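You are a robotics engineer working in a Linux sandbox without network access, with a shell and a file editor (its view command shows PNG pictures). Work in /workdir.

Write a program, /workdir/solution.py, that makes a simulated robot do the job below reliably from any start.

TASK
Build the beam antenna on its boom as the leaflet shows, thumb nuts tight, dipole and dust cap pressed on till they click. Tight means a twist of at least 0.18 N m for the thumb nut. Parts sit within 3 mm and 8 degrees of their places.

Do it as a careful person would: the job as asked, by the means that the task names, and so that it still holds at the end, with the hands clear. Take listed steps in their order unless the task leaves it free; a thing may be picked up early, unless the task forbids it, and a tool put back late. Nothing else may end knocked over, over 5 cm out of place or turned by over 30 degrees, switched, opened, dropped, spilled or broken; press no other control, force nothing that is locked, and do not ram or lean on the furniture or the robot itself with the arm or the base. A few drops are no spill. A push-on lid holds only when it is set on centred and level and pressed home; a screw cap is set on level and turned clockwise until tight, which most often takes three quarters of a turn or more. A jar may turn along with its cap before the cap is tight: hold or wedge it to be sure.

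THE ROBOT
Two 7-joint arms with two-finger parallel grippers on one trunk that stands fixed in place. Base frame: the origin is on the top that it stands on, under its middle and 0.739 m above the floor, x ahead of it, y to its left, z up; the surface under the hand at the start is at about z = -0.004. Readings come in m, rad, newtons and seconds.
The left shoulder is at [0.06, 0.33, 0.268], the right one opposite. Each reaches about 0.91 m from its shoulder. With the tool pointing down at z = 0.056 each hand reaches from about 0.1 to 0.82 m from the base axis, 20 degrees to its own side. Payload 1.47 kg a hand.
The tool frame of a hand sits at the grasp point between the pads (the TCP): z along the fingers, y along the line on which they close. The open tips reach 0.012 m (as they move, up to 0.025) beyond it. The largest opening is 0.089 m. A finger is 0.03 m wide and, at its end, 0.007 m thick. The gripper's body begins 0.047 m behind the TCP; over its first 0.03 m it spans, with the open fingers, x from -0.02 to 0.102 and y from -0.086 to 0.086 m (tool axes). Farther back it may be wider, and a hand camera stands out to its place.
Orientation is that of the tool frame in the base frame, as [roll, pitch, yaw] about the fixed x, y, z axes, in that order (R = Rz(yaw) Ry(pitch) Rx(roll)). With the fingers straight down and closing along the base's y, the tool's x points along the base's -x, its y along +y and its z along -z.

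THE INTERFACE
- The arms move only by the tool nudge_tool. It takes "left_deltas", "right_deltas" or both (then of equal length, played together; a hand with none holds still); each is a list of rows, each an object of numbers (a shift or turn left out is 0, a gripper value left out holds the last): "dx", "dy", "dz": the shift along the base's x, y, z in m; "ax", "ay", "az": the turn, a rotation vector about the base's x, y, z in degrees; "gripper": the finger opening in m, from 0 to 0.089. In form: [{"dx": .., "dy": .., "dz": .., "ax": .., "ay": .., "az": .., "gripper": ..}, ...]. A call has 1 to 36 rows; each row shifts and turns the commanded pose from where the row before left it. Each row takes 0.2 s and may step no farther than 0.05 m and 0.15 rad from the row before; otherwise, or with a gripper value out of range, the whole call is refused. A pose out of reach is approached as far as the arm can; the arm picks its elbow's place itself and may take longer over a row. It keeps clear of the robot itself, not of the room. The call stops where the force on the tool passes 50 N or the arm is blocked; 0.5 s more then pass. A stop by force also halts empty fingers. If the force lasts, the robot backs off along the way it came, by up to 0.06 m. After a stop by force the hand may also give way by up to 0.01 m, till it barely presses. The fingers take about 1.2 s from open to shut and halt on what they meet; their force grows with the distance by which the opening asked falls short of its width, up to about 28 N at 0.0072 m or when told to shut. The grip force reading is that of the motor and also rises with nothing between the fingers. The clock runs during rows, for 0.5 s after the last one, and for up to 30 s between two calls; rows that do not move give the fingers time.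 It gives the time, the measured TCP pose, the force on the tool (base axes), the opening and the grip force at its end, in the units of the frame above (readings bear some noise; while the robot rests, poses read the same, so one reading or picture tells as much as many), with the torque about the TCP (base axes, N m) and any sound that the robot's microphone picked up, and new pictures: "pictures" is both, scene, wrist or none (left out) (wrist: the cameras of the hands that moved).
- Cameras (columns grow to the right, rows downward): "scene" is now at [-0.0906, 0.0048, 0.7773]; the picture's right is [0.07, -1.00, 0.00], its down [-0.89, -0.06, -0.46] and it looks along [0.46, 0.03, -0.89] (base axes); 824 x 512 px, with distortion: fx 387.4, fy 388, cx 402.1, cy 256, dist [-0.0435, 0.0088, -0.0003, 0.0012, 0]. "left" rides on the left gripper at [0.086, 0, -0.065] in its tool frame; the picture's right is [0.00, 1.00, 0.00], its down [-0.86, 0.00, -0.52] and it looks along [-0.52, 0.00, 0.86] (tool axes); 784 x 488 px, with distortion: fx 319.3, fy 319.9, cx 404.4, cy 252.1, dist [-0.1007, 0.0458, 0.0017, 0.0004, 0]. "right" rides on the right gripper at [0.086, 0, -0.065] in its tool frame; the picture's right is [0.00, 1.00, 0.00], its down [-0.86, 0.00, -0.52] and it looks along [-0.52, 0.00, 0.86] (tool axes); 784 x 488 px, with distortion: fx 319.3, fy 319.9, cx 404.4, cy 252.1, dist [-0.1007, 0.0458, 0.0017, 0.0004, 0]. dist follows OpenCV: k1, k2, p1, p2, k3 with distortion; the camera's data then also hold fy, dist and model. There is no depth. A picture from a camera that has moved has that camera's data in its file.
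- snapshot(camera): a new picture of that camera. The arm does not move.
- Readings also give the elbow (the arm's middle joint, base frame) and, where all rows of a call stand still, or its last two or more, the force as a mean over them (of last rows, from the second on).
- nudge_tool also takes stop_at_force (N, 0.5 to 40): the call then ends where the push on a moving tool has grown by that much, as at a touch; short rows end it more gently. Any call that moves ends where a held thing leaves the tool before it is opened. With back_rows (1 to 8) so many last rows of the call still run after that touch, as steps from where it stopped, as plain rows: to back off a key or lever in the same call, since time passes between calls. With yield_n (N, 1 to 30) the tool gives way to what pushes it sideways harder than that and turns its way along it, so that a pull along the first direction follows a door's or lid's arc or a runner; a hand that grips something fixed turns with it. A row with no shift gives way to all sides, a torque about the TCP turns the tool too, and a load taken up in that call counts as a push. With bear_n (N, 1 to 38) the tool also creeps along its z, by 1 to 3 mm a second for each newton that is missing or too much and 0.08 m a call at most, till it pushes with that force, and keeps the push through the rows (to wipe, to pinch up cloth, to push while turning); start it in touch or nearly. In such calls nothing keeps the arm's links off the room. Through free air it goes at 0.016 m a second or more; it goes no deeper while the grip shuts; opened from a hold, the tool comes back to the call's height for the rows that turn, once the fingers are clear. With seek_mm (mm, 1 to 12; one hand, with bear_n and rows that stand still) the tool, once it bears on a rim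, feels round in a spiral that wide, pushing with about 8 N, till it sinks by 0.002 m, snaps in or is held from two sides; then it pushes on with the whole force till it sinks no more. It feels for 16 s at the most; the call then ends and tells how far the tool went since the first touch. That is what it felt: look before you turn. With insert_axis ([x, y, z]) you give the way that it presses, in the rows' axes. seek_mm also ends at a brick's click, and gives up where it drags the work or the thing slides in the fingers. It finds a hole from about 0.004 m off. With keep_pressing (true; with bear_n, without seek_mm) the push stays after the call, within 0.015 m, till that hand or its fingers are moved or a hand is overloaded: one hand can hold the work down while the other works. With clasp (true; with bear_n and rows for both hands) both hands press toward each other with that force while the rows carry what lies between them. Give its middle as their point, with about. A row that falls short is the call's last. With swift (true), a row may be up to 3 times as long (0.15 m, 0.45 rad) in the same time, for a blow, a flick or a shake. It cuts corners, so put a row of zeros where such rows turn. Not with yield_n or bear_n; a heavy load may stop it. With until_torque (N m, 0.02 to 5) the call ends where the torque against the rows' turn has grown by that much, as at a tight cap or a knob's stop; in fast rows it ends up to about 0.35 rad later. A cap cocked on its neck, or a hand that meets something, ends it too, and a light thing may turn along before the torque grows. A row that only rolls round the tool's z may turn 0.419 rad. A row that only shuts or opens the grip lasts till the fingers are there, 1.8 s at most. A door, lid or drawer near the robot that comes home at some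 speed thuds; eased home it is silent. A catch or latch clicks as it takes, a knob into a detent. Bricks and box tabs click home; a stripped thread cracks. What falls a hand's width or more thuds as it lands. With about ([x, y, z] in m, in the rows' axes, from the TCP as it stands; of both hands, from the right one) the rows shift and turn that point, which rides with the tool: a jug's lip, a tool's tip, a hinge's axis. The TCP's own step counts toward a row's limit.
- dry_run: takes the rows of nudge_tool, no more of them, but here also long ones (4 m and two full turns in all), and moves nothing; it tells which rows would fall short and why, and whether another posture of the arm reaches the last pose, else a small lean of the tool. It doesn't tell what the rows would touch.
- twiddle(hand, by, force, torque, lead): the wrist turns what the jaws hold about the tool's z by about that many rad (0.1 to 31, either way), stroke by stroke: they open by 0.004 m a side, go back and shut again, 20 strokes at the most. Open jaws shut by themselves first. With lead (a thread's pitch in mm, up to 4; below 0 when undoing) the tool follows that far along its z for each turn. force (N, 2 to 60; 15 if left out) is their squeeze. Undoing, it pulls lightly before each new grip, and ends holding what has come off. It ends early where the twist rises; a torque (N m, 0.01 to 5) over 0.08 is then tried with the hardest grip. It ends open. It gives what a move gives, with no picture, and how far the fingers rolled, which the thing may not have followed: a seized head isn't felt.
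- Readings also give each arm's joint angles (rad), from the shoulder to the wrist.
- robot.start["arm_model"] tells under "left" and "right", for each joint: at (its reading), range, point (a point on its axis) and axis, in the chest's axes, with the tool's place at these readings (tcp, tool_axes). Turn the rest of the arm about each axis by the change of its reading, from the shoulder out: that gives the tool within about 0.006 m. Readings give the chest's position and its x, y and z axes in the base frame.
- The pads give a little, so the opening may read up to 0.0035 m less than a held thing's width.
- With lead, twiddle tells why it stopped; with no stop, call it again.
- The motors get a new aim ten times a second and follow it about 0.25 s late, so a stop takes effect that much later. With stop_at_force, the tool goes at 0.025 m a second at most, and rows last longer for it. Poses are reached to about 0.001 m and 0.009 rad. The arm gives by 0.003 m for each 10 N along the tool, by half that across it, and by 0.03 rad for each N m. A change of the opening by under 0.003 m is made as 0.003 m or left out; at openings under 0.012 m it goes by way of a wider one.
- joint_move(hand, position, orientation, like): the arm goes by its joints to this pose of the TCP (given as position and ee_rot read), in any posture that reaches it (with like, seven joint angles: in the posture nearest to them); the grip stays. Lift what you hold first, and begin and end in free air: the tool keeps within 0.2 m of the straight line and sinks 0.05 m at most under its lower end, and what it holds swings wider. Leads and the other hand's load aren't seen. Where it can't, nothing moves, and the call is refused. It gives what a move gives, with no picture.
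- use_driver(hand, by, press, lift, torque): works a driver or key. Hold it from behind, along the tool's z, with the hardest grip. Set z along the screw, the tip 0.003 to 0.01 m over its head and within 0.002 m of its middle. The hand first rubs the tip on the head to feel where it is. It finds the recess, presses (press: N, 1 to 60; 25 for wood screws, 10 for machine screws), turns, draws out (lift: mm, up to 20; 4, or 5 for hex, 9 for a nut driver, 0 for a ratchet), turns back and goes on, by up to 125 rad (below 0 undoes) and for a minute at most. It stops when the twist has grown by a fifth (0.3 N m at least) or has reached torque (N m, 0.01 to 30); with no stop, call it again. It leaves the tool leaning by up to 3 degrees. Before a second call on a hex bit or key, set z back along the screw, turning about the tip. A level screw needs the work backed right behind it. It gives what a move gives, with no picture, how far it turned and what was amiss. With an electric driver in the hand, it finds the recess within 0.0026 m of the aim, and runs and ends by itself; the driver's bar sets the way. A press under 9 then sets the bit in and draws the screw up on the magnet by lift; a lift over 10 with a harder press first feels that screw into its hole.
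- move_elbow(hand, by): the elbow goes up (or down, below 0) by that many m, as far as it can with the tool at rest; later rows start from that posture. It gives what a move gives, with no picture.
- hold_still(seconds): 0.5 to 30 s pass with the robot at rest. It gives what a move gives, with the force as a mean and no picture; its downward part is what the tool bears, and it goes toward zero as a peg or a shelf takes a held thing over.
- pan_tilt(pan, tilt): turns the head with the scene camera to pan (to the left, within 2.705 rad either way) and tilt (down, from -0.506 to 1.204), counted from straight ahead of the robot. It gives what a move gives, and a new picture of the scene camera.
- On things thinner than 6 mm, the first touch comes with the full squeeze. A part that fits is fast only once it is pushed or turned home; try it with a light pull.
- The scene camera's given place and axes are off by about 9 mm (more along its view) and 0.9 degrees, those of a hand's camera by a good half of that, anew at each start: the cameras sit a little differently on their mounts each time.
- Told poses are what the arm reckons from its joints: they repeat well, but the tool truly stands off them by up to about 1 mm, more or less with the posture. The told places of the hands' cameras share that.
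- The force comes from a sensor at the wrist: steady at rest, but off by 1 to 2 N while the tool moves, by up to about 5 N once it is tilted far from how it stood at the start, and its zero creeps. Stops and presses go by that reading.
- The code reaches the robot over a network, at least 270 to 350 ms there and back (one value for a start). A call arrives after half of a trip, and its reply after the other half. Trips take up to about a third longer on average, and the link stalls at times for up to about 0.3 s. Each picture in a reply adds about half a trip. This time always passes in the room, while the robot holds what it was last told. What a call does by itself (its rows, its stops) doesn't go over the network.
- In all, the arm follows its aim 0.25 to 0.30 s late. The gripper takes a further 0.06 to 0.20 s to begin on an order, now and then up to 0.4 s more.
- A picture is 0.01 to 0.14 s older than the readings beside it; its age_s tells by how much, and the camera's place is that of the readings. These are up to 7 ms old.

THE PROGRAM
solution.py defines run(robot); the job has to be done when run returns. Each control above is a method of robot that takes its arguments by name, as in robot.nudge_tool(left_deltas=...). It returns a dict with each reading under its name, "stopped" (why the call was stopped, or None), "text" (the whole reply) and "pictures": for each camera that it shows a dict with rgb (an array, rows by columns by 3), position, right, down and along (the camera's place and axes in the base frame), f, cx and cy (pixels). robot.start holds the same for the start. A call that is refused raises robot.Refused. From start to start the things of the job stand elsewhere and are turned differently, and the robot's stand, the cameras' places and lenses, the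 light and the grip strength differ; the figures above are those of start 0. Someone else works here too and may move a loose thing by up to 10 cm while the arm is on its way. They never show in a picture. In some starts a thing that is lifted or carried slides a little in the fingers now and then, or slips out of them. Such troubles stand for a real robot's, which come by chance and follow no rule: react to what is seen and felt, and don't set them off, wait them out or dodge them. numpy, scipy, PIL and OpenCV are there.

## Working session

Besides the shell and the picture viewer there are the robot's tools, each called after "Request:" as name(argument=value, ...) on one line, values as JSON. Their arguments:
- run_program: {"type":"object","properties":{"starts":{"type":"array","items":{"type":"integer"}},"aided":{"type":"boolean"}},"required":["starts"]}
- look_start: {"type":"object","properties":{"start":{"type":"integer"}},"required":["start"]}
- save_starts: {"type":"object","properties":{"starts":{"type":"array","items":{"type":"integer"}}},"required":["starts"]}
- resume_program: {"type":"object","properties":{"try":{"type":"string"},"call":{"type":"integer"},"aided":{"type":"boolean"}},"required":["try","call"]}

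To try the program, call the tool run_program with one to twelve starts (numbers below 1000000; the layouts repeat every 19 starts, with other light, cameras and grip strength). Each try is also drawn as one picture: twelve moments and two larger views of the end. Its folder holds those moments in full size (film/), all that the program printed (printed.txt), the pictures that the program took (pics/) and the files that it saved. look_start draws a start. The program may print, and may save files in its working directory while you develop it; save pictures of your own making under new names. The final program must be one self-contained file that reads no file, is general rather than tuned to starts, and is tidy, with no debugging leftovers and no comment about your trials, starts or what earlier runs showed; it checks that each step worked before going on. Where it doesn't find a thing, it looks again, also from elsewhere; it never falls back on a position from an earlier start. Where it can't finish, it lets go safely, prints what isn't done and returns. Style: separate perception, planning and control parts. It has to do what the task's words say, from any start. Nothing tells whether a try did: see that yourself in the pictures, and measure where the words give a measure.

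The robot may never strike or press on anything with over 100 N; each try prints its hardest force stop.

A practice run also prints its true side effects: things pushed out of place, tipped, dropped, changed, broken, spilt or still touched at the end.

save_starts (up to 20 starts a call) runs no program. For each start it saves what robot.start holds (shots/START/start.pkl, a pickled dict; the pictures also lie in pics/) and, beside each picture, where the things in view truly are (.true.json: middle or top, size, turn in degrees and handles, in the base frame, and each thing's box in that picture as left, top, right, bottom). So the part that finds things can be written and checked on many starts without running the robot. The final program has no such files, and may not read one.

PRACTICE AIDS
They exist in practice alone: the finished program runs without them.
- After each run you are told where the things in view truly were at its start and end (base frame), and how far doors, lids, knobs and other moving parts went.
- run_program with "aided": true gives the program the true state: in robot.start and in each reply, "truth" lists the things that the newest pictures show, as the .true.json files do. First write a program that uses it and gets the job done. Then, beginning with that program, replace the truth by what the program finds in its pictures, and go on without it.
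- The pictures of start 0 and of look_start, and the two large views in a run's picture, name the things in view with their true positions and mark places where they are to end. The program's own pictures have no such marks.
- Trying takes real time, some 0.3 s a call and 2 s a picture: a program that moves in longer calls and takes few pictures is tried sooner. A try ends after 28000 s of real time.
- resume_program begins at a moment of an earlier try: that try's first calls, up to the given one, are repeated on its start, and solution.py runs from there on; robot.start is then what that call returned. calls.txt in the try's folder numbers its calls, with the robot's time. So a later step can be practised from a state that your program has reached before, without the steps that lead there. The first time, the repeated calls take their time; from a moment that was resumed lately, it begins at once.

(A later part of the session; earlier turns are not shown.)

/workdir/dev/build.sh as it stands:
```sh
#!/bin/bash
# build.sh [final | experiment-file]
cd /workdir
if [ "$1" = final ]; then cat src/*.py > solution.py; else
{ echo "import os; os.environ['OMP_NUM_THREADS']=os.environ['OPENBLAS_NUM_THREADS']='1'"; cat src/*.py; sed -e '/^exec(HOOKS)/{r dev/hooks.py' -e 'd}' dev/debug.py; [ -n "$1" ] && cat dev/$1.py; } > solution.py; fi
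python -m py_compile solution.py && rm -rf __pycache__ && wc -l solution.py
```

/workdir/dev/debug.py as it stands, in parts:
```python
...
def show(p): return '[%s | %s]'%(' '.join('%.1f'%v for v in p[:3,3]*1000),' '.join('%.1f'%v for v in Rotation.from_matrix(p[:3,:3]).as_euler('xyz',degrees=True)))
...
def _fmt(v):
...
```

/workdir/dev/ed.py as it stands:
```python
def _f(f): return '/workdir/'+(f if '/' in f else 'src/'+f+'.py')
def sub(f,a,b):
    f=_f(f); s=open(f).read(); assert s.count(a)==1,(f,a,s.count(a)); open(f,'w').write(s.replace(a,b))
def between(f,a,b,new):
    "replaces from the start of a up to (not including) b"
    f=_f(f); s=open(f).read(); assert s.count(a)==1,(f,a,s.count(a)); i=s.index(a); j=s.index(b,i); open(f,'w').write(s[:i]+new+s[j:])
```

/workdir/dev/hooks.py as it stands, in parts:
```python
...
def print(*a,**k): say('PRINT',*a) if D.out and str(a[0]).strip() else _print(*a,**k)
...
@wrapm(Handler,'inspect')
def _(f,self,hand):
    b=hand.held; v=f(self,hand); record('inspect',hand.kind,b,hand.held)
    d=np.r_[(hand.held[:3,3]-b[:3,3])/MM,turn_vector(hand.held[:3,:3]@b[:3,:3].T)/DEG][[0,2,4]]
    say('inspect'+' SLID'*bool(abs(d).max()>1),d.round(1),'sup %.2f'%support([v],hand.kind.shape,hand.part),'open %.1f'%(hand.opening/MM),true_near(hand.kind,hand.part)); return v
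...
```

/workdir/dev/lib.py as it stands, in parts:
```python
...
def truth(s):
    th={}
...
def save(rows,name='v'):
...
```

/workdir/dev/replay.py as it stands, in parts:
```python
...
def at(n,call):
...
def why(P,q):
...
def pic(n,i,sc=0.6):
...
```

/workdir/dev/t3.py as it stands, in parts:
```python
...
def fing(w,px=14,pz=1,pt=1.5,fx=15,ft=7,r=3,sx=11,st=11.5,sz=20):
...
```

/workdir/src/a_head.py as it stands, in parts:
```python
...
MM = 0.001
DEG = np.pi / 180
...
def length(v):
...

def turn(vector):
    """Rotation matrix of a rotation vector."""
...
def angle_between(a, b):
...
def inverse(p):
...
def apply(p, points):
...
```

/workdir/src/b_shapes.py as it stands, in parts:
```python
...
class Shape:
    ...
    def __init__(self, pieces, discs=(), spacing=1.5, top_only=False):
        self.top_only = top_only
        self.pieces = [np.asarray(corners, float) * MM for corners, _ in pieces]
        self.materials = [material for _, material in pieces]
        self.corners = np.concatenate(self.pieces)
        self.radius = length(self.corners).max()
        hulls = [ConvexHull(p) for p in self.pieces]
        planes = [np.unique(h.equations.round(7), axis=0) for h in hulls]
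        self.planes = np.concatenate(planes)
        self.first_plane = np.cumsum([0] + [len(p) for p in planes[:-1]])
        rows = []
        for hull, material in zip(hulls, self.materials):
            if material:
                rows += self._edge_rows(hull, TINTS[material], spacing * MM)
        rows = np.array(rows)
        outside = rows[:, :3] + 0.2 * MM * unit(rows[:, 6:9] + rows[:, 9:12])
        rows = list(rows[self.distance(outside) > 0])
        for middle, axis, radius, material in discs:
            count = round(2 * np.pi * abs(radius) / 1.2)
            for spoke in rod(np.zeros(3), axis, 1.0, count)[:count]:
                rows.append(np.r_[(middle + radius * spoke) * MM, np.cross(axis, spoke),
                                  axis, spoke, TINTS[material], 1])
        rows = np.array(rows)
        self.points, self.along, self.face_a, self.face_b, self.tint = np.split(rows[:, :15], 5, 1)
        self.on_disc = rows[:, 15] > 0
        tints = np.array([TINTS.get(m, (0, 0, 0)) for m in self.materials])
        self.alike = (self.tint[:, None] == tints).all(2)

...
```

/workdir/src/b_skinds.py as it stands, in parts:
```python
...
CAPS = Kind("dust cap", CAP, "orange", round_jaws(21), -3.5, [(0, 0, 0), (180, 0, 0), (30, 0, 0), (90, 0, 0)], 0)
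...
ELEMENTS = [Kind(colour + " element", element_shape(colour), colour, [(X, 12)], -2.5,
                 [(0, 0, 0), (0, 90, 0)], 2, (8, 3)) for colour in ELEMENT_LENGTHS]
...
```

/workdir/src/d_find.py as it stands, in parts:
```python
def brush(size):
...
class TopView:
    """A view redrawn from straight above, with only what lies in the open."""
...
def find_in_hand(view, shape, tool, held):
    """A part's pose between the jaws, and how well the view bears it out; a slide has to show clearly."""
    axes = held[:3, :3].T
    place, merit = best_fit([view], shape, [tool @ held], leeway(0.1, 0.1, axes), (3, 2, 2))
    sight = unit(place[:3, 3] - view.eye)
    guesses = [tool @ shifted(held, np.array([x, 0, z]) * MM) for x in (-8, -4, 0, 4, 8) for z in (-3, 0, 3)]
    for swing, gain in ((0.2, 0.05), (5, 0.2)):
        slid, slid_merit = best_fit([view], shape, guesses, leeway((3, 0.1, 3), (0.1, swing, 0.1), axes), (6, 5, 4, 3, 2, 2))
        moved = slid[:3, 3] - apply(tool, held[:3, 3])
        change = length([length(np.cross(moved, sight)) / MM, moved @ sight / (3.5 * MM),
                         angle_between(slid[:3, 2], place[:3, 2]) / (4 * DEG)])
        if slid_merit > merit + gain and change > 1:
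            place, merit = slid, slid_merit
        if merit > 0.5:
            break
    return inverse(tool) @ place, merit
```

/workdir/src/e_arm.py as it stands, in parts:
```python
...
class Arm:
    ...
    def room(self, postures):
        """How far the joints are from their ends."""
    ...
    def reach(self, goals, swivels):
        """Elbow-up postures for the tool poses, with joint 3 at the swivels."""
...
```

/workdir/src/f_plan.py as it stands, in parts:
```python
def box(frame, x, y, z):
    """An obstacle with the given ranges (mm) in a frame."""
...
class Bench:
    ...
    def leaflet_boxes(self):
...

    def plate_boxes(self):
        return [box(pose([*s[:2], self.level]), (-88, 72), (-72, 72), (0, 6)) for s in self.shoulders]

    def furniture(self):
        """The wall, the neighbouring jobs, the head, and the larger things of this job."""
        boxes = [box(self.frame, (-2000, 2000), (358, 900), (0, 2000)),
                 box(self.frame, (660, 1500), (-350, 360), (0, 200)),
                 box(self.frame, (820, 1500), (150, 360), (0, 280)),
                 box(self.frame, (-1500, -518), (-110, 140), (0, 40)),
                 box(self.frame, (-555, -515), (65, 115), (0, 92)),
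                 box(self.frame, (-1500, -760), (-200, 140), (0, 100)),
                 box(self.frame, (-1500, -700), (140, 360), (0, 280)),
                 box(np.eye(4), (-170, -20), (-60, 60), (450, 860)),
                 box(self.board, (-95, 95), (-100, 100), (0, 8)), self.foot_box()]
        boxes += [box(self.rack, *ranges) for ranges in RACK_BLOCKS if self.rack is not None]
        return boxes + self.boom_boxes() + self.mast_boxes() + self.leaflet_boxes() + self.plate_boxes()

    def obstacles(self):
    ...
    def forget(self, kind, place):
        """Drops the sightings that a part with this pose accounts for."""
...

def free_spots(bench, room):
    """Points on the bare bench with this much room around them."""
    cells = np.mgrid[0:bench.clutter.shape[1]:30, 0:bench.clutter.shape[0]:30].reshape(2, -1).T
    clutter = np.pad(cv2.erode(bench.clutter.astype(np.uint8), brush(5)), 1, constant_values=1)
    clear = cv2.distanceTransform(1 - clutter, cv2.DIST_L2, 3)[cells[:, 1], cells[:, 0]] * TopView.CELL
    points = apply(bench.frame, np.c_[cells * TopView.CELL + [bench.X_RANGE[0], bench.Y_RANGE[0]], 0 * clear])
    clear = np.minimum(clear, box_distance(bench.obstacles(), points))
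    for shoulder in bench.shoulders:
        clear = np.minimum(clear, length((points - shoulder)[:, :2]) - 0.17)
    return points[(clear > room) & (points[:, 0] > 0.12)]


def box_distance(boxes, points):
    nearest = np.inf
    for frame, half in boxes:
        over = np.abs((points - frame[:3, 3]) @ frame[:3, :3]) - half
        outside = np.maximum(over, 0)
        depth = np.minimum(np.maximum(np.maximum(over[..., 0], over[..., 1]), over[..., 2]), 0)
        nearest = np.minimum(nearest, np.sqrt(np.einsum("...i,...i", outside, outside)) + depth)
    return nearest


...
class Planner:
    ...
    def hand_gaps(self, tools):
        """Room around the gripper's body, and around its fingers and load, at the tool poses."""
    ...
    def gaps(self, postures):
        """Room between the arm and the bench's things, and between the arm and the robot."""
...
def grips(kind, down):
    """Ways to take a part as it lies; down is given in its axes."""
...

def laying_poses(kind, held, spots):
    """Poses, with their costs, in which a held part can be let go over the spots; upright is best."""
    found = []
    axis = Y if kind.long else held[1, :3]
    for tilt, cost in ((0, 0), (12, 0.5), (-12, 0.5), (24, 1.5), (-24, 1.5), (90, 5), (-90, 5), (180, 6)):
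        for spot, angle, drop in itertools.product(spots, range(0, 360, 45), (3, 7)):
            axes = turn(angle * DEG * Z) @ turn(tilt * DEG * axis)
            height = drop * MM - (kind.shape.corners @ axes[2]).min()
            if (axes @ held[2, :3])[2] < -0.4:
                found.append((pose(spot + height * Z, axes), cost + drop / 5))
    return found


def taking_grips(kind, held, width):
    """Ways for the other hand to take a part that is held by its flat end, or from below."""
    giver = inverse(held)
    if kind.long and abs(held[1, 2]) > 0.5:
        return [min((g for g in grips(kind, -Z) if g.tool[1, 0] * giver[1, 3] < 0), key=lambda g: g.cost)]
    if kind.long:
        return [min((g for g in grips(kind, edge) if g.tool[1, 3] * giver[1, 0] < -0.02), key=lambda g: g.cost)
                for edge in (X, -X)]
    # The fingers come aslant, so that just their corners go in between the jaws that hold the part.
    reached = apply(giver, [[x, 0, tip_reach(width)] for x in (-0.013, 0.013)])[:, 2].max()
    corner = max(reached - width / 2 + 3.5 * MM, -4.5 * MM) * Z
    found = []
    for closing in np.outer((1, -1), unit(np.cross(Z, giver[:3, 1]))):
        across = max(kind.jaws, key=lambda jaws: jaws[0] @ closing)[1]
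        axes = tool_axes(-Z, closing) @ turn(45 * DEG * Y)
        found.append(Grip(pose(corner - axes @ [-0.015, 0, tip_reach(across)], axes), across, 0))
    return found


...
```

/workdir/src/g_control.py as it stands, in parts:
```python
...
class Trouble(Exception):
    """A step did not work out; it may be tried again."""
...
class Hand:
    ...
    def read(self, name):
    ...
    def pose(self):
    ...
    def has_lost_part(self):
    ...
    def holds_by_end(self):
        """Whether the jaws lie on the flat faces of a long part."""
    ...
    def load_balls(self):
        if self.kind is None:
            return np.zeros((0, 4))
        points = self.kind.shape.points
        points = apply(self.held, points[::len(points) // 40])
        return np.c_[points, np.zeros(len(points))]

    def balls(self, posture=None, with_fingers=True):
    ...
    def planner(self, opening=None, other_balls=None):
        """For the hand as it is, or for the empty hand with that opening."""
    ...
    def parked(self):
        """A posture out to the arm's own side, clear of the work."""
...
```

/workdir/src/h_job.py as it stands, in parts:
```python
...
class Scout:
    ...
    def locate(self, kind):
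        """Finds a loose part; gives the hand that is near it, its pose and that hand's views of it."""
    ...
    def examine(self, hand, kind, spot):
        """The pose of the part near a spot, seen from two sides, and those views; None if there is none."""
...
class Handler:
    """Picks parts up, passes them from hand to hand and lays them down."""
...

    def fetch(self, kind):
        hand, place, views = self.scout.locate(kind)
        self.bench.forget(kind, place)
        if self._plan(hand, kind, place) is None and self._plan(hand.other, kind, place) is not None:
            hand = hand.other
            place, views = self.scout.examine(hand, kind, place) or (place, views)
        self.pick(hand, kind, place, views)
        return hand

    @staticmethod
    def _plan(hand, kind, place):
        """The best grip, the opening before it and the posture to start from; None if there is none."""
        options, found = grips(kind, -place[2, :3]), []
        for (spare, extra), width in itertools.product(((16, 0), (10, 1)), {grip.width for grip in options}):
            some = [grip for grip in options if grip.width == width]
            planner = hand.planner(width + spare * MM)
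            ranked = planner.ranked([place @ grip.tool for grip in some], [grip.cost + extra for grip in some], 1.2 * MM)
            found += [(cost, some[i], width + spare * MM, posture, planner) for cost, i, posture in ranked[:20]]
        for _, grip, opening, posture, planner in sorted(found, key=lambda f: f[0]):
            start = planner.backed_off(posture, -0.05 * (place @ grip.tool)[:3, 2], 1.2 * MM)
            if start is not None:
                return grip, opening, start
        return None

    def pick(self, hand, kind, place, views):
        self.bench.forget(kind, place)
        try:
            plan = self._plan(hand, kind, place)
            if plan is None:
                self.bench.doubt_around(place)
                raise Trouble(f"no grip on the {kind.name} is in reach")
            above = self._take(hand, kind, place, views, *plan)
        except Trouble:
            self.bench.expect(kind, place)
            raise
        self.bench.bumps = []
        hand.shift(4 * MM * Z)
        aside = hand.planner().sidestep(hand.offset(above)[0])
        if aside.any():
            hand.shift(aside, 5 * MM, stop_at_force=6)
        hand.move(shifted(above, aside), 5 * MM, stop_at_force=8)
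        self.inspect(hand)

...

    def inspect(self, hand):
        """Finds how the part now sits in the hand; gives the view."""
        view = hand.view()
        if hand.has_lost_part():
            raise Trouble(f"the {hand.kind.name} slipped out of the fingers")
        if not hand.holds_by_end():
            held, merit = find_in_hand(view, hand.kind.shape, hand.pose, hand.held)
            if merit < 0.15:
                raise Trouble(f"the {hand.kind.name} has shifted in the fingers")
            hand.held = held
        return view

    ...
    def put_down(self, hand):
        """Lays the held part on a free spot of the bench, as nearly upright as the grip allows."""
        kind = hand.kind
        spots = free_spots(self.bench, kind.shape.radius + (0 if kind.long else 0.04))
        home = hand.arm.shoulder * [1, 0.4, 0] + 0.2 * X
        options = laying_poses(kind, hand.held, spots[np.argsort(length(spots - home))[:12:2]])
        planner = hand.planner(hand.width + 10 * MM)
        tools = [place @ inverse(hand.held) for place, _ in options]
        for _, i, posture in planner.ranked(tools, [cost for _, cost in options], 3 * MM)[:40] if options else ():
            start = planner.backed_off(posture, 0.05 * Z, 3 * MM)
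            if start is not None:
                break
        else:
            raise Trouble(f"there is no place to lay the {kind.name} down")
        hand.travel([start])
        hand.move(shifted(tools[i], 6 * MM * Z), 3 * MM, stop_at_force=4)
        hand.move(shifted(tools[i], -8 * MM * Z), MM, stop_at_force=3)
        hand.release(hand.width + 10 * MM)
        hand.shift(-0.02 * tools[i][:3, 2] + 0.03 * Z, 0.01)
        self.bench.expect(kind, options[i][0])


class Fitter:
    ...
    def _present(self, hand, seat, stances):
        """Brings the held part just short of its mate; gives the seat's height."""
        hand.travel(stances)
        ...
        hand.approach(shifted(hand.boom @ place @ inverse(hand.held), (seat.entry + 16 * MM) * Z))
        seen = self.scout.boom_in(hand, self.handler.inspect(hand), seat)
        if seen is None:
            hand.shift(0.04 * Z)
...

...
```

```bash
cd /workdir/dev && cat > e1.py <<'EOF'
from ed import *
between('f_plan','    def plate_boxes(self):','    def furniture(self):','''    def plate_boxes(self):
        """The dark patches under the arms."""
        return [box(pose([*s[:2], self.level]), (-94, 84), (-68, 68), (0, 8)) for s in self.shoulders]

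    def flange_boxes(self):
        return [box(pose([*s[:2], 0], turn(angle * DEG * Z)), (-62, 62), (-25, 25), (-20, 10))
                for s in self.shoulders for angle in (0, 45, 90, 135)]

''')
sub('f_plan','self.leaflet_boxes() + self.plate_boxes()\n','self.leaflet_boxes() + self.flange_boxes()\n')
between('f_plan','\ndef free_spots(bench, room):','def box_distance','''    def free_room(self, points):
        """How much bare bench lies around the spots under the points."""
        clutter = np.pad(cv2.erode(self.clutter.astype(np.uint8), brush(5))[1:-1, 1:-1], 1, constant_values=1)
        cells = (apply(inverse(self.frame), points)[..., :2] - [self.X_RANGE[0], self.Y_RANGE[0]]) / TopView.CELL
        columns, rows = np.clip(cells, 0, np.array(clutter.shape[::-1]) - 1).astype(int).T
        rooms = [cv2.distanceTransform(1 - clutter, cv2.DIST_L2, 3)[rows, columns].T * TopView.CELL,
                 box_distance(self.obstacles(), points * [1, 1, 0] + self.level * Z), points[..., 0] - 0.06]
        return np.min(rooms + [length((points - shoulder)[..., :2]) - 0.14 for shoulder in self.shoulders], 0)

    def free_spots(self, room, near):
        """A few spots on the bench that are near a point and have about this much room."""
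        x, y = np.meshgrid(np.arange(*self.X_RANGE, 0.04), np.arange(*self.Y_RANGE, 0.04))
        spots = apply(self.frame, np.c_[x.ravel(), y.ravel(), 0 * x.ravel()])
        return spots[np.argsort(length(spots - near) + 12 * np.maximum(room - self.free_room(spots), 0))[:14:2]]


''')
sub('h_job','''        spots = free_spots(self.bench, kind.shape.radius + (0 if kind.long else 0.04))
        home = hand.arm.shoulder * [1, 0.4, 0] + 0.2 * X
        options = laying_poses(kind, hand.held, spots[np.argsort(length(spots - home))[:12:2]])
''','''        options = laying_poses(kind, hand.held, self.bench, hand.arm.shoulder * [1, 0.4, 0] + 0.2 * X)
''')
between('f_plan','def laying_poses(','def taking_grips','''def laying_poses(kind, held, bench, near):
    """Poses near a point, with their costs, in which a held part can be let go; upright is best."""
    found = []
    axis = Y if kind.long else held[1, :3]
    spots = bench.free_spots(kind.shape.radius + (0 if kind.long else 0.04), near)
    for tilt, cost in ((0, 0), (12, 0.5), (-12, 0.5), (24, 1.5), (-24, 1.5), (90, 5), (-90, 5), (180, 6)):
        for spot, angle, drop in itertools.product(spots, range(0, 360, 45), (3, 7)):
            axes = bench.frame[:3, :3] @ turn(angle * DEG * Z) @ turn(tilt * DEG * axis)
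            height = drop * MM - (kind.shape.corners @ axes[2]).min()
            if (axes @ held[2, :3])[2] < -0.4:
                found.append((pose(spot + height * Z, axes), cost + drop / 5))
    rooms = bench.free_room(np.array([apply(place, kind.shape.samples) for place, _ in found])).min(1)
    return [(place, cost + 30 * max(0.035 - room, 0)) for (place, cost), room in zip(found, rooms) if room > 0.01]


''')
sub('b_shapes','''        self.on_disc = rows[:, 15] > 0
''','''        self.on_disc = rows[:, 15] > 0
        self.samples = self.points[::max(1, len(rows) // 40)]
''')
sub('g_control','''        points = self.kind.shape.points
        points = apply(self.held, points[::len(points) // 40])
''','''        points = apply(self.held, self.kind.shape.samples)
''')
EOF
python e1.py && grep -n "place to lay" -B12 /workdir/runs/02[01]*/trace.txt | head -40 | cut -c1-200
```

```text
/workdir/runs/021_start29/trace.txt-24-143  247    > nudge_tool {'stop_at_force': 3} z27.0 F [-0.4, 0.2, 0.4] stopped in row 12 (right hand): the force on the tool changed by as much as was asked; the
/workdir/runs/021_start29/trace.txt-25-155  269 identify saddle [355.9 141.4 2.6 | 0.0 0.0 44.8] 0.80 err [-1.1 -0.6 -1.4] yaw 45.0 tilt 0
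/workdir/runs/021_start29/trace.txt-26-155  269 take left grip(w30 lean0 c0.6) slant 0 spare 16
/workdir/runs/021_start29/trace.txt-27-167  289 inspect [-0. -0. -0.] sup 0.73 open 29.9 err [-1.5 -0.8 -1.4] yaw 45.0 tilt 0
/workdir/runs/021_start29/trace.txt-28-173  298 inspect [-0.1 -0.1  0. ] sup 0.64 open 29.9 err [-0.5 -0.3 -0.8] yaw 96.0 tilt 0
/workdir/runs/021_start29/trace.txt-29-180  308 hole: part [ 0.  -0.2 19.5] seen [ 0.3 -0.9 -0. ] cam [-1.  0. -0.] F [-0.1 -0.2  0.2]
/workdir/runs/021_start29/trace.txt-30-189  321 on_seat 0.2 err [-0.6  0.5 -0.4] yaw 96.0 tilt 0
/workdir/runs/021_start29/trace.txt-31-189  321 ## build red element 31 mm from the red end
/workdir/runs/021_start29/trace.txt-32-196  332 identify red element [164.2 170.2 13.4 | -0.0 0.0 -63.4] 0.93 err [ 0.2  0.2 -1.6] yaw -63.0 tilt 0
/workdir/runs/021_start29/trace.txt-33-196  332 take left grip(w12 lean45 c3.7) slant 45 spare 16
/workdir/runs/021_start29/trace.txt-34-208  353 inspect SLID [-3.1  1.1  0.3] sup 0.49 open 11.9 err [-2.3 -0.1  0.6] yaw -63.0 tilt 0
/workdir/runs/021_start29/trace.txt-35-208  353 ## put_down  left
/workdir/runs/021_start29/trace.txt:36:208  353 !! put_down  left TROUBLE there is no place to lay the red element down
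/workdir/runs/021_start29/trace.txt:37:209  355 PRINT there is no place to lay the red element down; trying again
/workdir/runs/021_start29/trace.txt-38-209  355 ## put_down  left
/workdir/runs/021_start29/trace.txt:39:209  355 !! put_down  left TROUBLE there is no place to lay the red element down
/workdir/runs/021_start29/trace.txt:40:210  357 PRINT there is no place to lay the red element down; trying again
/workdir/runs/021_start29/trace.txt-41-210  357 ## put_down  left
/workdir/runs/021_start29/trace.txt:42:210  357 !! put_down  left TROUBLE there is no place to lay the red element down
/workdir/runs/021_start29/trace.txt:43:211  359 PRINT there is no place to lay the red element down; trying again
/workdir/runs/021_start29/trace.txt-44-211  359 ## put_down  left
/workdir/runs/021_start29/trace.txt:45:211  359 !! put_down  left TROUBLE there is no place to lay the red element down
/workdir/runs/021_start29/trace.txt:46:212  361 PRINT there is no place to lay the red element down; trying again
/workdir/runs/021_start29/trace.txt-47-212  361 ## put_down  left
/workdir/runs/021_start29/trace.txt:48:212  361 !! put_down  left TROUBLE there is no place to lay the red element down
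/workdir/runs/021_start29/trace.txt:49:213  363 FAILED there is no place to lay the red element down
/workdir/runs/021_start29/trace.txt-50-213  363 ## put_down  left
/workdir/runs/021_start29/trace.txt:51:213  363 !! put_down  left TROUBLE there is no place to lay the red element down
```

```bash
cd /workdir/dev && cat > t_cap.py <<'EOF'
from replay import *
def explain(j,hand,kind,place,n=12,maxlean=20):
    j.scout.bench.forget(kind,place)
    options=[g for g in grips(kind,-place[2,:3]) if angle_between(g.tool[:3,2],-Z)<maxlean*DEG]; P=hand.planner(options[0].width+0.010)
    tools=np.array([place@g.tool for g in options]); body,fing=P.hand_gaps(tools)
    rows=[]
    for sw in (0,.5,-.5,1,-1):
        q,good=hand.arm.reach(tools,np.full(len(tools),sw)); tb,tr=P.gaps(q)
        for i in np.flatnonzero(good): rows.append((min(tr[i]-0.003,tb[i]),i,sw,tb[i],tr[i],q[i]))
    rows.sort(key=lambda r:-r[0])
    for m,i,sw,tb,tr,q in rows[:n]:
        g=options[i]; t=tools[i]
        print('lean %.0f cost %.1f'%(angle_between(g.tool[:3,2],-Z)/DEG,g.cost),'x',t[:3,0].round(2),'sw',sw,'body %.1f fing %.1f tb %.1f tr %.1f'%(body[i]/MM,fing[i]/MM,tb/MM,tr/MM),q.round(1),why(P,q))
    r=Handler._plan(hand,kind,place); print('plan',r and (lib._fmt(r[0]),r[1],r[2]))
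if __name__=='__main__':
    j=at('021_start26',385); explain(j,j.hands[1],CAPS,pose(np.array([110.4,-261.9,4.1])*MM),4)
    j=at('021_start29',196); explain(j,j.hands[0],ELEMENTS[0],pose(np.array([164.2,170.2,13.4])*MM,turn(-63.4*DEG*Z)),6)
    print(show(j.scout.bench.rack) if j.scout.bench.rack is not None else None, [(s.kind.name,show(s.place),round(s.votes,1)) for s in j.scout.bench.loose if s.votes>1.2 and length(s.place[:2,3]-[.164,.17])<.12])
    save([[pic('021_start29',196,1)]])
EOF
python t_cap.py
```

```text
plan ('grip(w21 lean30 c3.3)', 0.037000000000000005, array([ 1.  , -0.5 ,  0.  ,  3.01, -0.02,  1.16, -0.03]))
lean 15 cost 4.9 x [ 0.86  0.43 -0.26] sw 0.5 body 30.3 fing 7.6 tb 7.6 tr 36.6 [ 0.4 -0.6  0.5  3.1  0.8  0.8  0.7] obst 32 [0.21 0.15 0.02] ball 70 link 7 gap 7.6
lean 15 cost 4.9 x [-0.86 -0.43  0.26] sw 0.5 body 30.3 fing 7.6 tb 7.6 tr 36.6 [ 0.4 -0.6  0.5  3.1  0.8  0.8 -2.5] obst 32 [0.21 0.15 0.02] ball 86 link 7 gap 7.6
lean 15 cost 4.9 x [-0.86 -0.43  0.26] sw -1 body 30.3 fing 7.6 tb 7.6 tr 30.6 [ 1.4 -0.7 -1.   3.1 -0.6  0.7 -1.6] obst 32 [0.21 0.15 0.02] ball 86 link 7 gap 7.6
lean 15 cost 4.9 x [ 0.86  0.43 -0.26] sw -1 body 30.3 fing 7.6 tb 7.6 tr 30.6 [ 1.4 -0.7 -1.   3.1 -0.6  0.7  1.5] obst 32 [0.21 0.15 0.02] ball 70 link 7 gap 7.6
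lean 15 cost 3.8 x [ 0.86  0.43 -0.26] sw 0.5 body 28.8 fing 6.8 tb 6.8 tr 36.4 [ 0.4 -0.5  0.5  3.1  0.8  0.8  0.7] obst 32 [0.21 0.15 0.02] ball 70 link 7 gap 6.8
lean 15 cost 3.8 x [-0.86 -0.43  0.26] sw 0.5 body 28.8 fing 6.8 tb 6.8 tr 36.4 [ 0.4 -0.5  0.5  3.1  0.8  0.8 -2.5] obst 32 [0.21 0.15 0.02] ball 86 link 7 gap 6.8
plan ('grip(w12 lean45 c3.7)', 0.028, array([ 0.25, -0.08,  0.  ,  2.75,  0.52,  1.17,  0.33]))
None [('green element', '[205.1 149.3 16.6 | -0.0 0.0 -65.9]', 3.0), ('blue element', '[154.6 209.5 16.6 | -0.0 0.0 -61.9]', 2.8), ('dipole', '[203.8 101.4 16.6 | -0.0 0.0 -63.9]', 3.0), ('gold element', '[129.2 238.1 16.6 | 0.0 0.0 -64.1]', 1.5)]
```

View /workdir/pics/v.png

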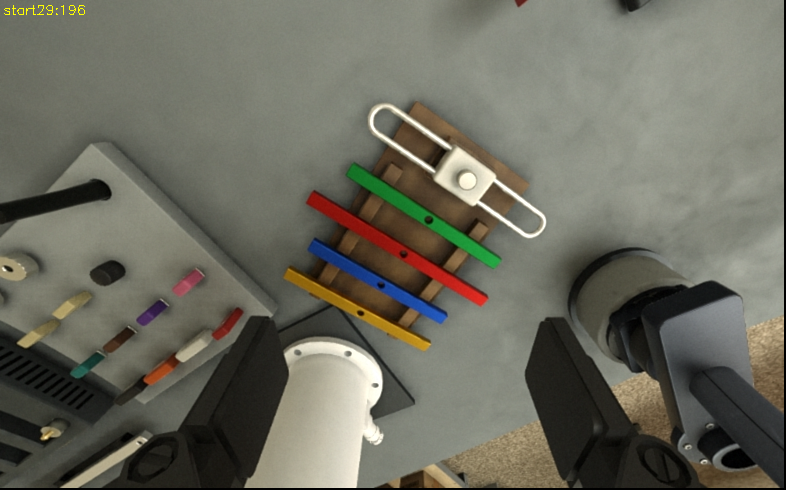

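```bash
cd /workdir/dev && cat > e1.py <<'EOF'
from ed import *
between('h_job','    def fetch(self, kind):','        options, found = grips(','''    def fetch(self, kind):
        """Finds such a part and picks it up with the hand that gets at it best; gives that hand."""
        hand, place, views = self.scout.locate(kind)
        self.bench.forget(kind, place)
        cost, _ = self._plan(hand, kind, place)
        if cost > 2.5 and self._plan(hand.other, kind, place, hand.balls(hand.parked()))[0] < cost - 1:
            hand = hand.other
            place, views = self.scout.examine(hand, kind, place) or (place, views)
        self.pick(hand, kind, place, views)
        return hand

    @staticmethod
    def _plan(hand, kind, place, other_balls=None):
        """The cost of the best grip; and that grip, the opening before it and the posture to start from, or None."""
''')
sub('h_job','planner = hand.planner(width + spare * MM)\n','planner = hand.planner(width + spare * MM, other_balls)\n')
sub('h_job','''        for _, grip, opening, posture, planner in sorted(found''','''        for cost, grip, opening, posture, planner in sorted(found''')
sub('h_job','''                return grip, opening, start
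        return None
''','''                return cost, (grip, opening, start)
        return np.inf, None
''')
sub('h_job','            plan = self._plan(hand, kind, place)\n','            _, plan = self._plan(hand, kind, place)\n')
EOF
python e1.py; cat > t_all.py <<'EOF'
# grip feasibility on all layouts from true places
from replay import *
import re
def world(s):
    T={}
    for x in truth(s): T[(x['name'],tuple(np.round(x['centre'][:2],2)))]=x
    return list(T.values())
print(open('/workdir/truths.txt').read()[:1500])
EOF
python t_all.py; ls /workdir/runs; ls /workdir/runs/021_start29
```

```text
--- 0
   antenna boom [0.313, 0.019, 0.044] [0.387, 0.12, 0.096] -82.0 0 [-0.004, 0.092]
   antenna leaflet [0.563, 0.069, 0.129] [0.42, 0.193, 0.265] -83.0 0 
   blue element [0.298, 0.393, 0.018] [0.012, 0.146, 0.008] -75.0 0 
   dust cap [0.334, -0.464, 0.003]  -11.0 0 
   element saddle [0.216, 0.057, 0.007]  132.0 0 
   element saddle [0.383, -0.179, 0.008]  66.0 90 
   element saddle [0.246, -0.425, 0.007]  -128.0 0 
   element saddle [0.226, -0.348, 0.007]  -26.0 0 
   gold element [0.289, 0.429, 0.018] [0.012, 0.16, 0.008] -75.0 0 
   green element [0.318, 0.319, 0.018] [0.012, 0.153, 0.008] -75.0 0 
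   loop dipole [0.329, 0.274, 0.026] [0.03, 0.172, 0.039] -75.0 0 
   red element [0.308, 0.356, 0.018] [0.012, 0.186, 0.008] -75.0 0 
   thumb nut [0.133, -0.145, 0.003]  118.0 0 
   thumb nut [0.17, -0.26, 0.003]  101.0 0 
   thumb nut [0.576, -0.236, 0.003]  118.0 0 
   thumb nut [0.511, -0.2, 0.003]  178.0 0 
--- 1
   antenna boom [0.365, 0.017, 0.045] [0.387, 0.12, 0.096] -88.0 0 [-0.003, 0.093]
   antenna leaflet [0.618, 0.041, 0.129] [0.42, 0.193, 0.265] -87.0 0 
   blue element [0.375, 0.413, 0.019] [0.012, 0.146, 0.008] -91.0 0 
   dust cap [0.461, -0.365, 0.012]  28.0 0 
   element saddle [0.28, -0.227, 0.011]  -28.0 18 
   element saddle [0.63, -0.357, 0.007]  110.0 0 
   element saddle [0.485, -0.023, 0.007]  -92.0 0 
   element saddle [0.463, -0.467, 0.007]  30.0 0 
   gold element [0.375, 0.451, 0.019] [0.012, 0.16, 0.008] -91.0 0 
   green element [0.373, 0
002_start0
003_start9
004_start28
004_start9
005_start0
006_start0
007_start11
008_start11
009_start11
010_start11
010_start13
011_start13
012_start13
013_start13
014_start13
015_start13
016_start11
016_start9
017_start11
017_start12
017_start16
017_start9
018_start1
018_start17
018_start3
018_start4
018_start5
018_start8
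019_start19
019_start20
019_start22
019_start27
019_start36
019_start37
020_start21
020_start23
020_start25
020_start39
020_start55
020_start56
021_start26
021_start29
021_start33
calls.txt
film
film.png
log.pkl
pics
printed.txt
rec.pkl
solution.py
state189.pkl
state258.pkl
state344.pkl
state438.pkl
state98.pkl
trace.txt
```

```bash
cd /workdir/dev && cat > e1.py <<'EOF'
from ed import *
sub('d_find','if slid_merit > merit + gain and change > 1:','if slid_merit > max(merit + gain, 0.28) and change > 1:')
between('h_job','    def inspect(self, hand):','    @staticmethod\n    def _plan_meeting','''    @staticmethod
    def inspect(hand, least=0.0):
        """Finds how the part now sits in the hand, which has to show at least so clearly; gives the view."""
        view = hand.view()
        if hand.has_lost_part():
            raise Trouble(f"the {hand.kind.name} slipped out of the fingers")
        if not hand.holds_by_end():
            hand.held, merit = find_in_hand(view, hand.kind.shape, hand.pose, hand.held)
            if merit < least:
                raise Trouble(f"the {hand.kind.name} has shifted in the fingers")
        return view

''')
sub('h_job','self.handler.inspect(hand), seat)','self.handler.inspect(hand, 0.15), seat)')
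sub('dev/hooks.py','''def _(f,self,hand):
    b=hand.held; v=f(self,hand);''','''def _(f,hand,*a):
    b=hand.held; v=f(hand,*a);''')
EOF
python e1.py; ./build.sh
```

```text
2345 solution.py
```

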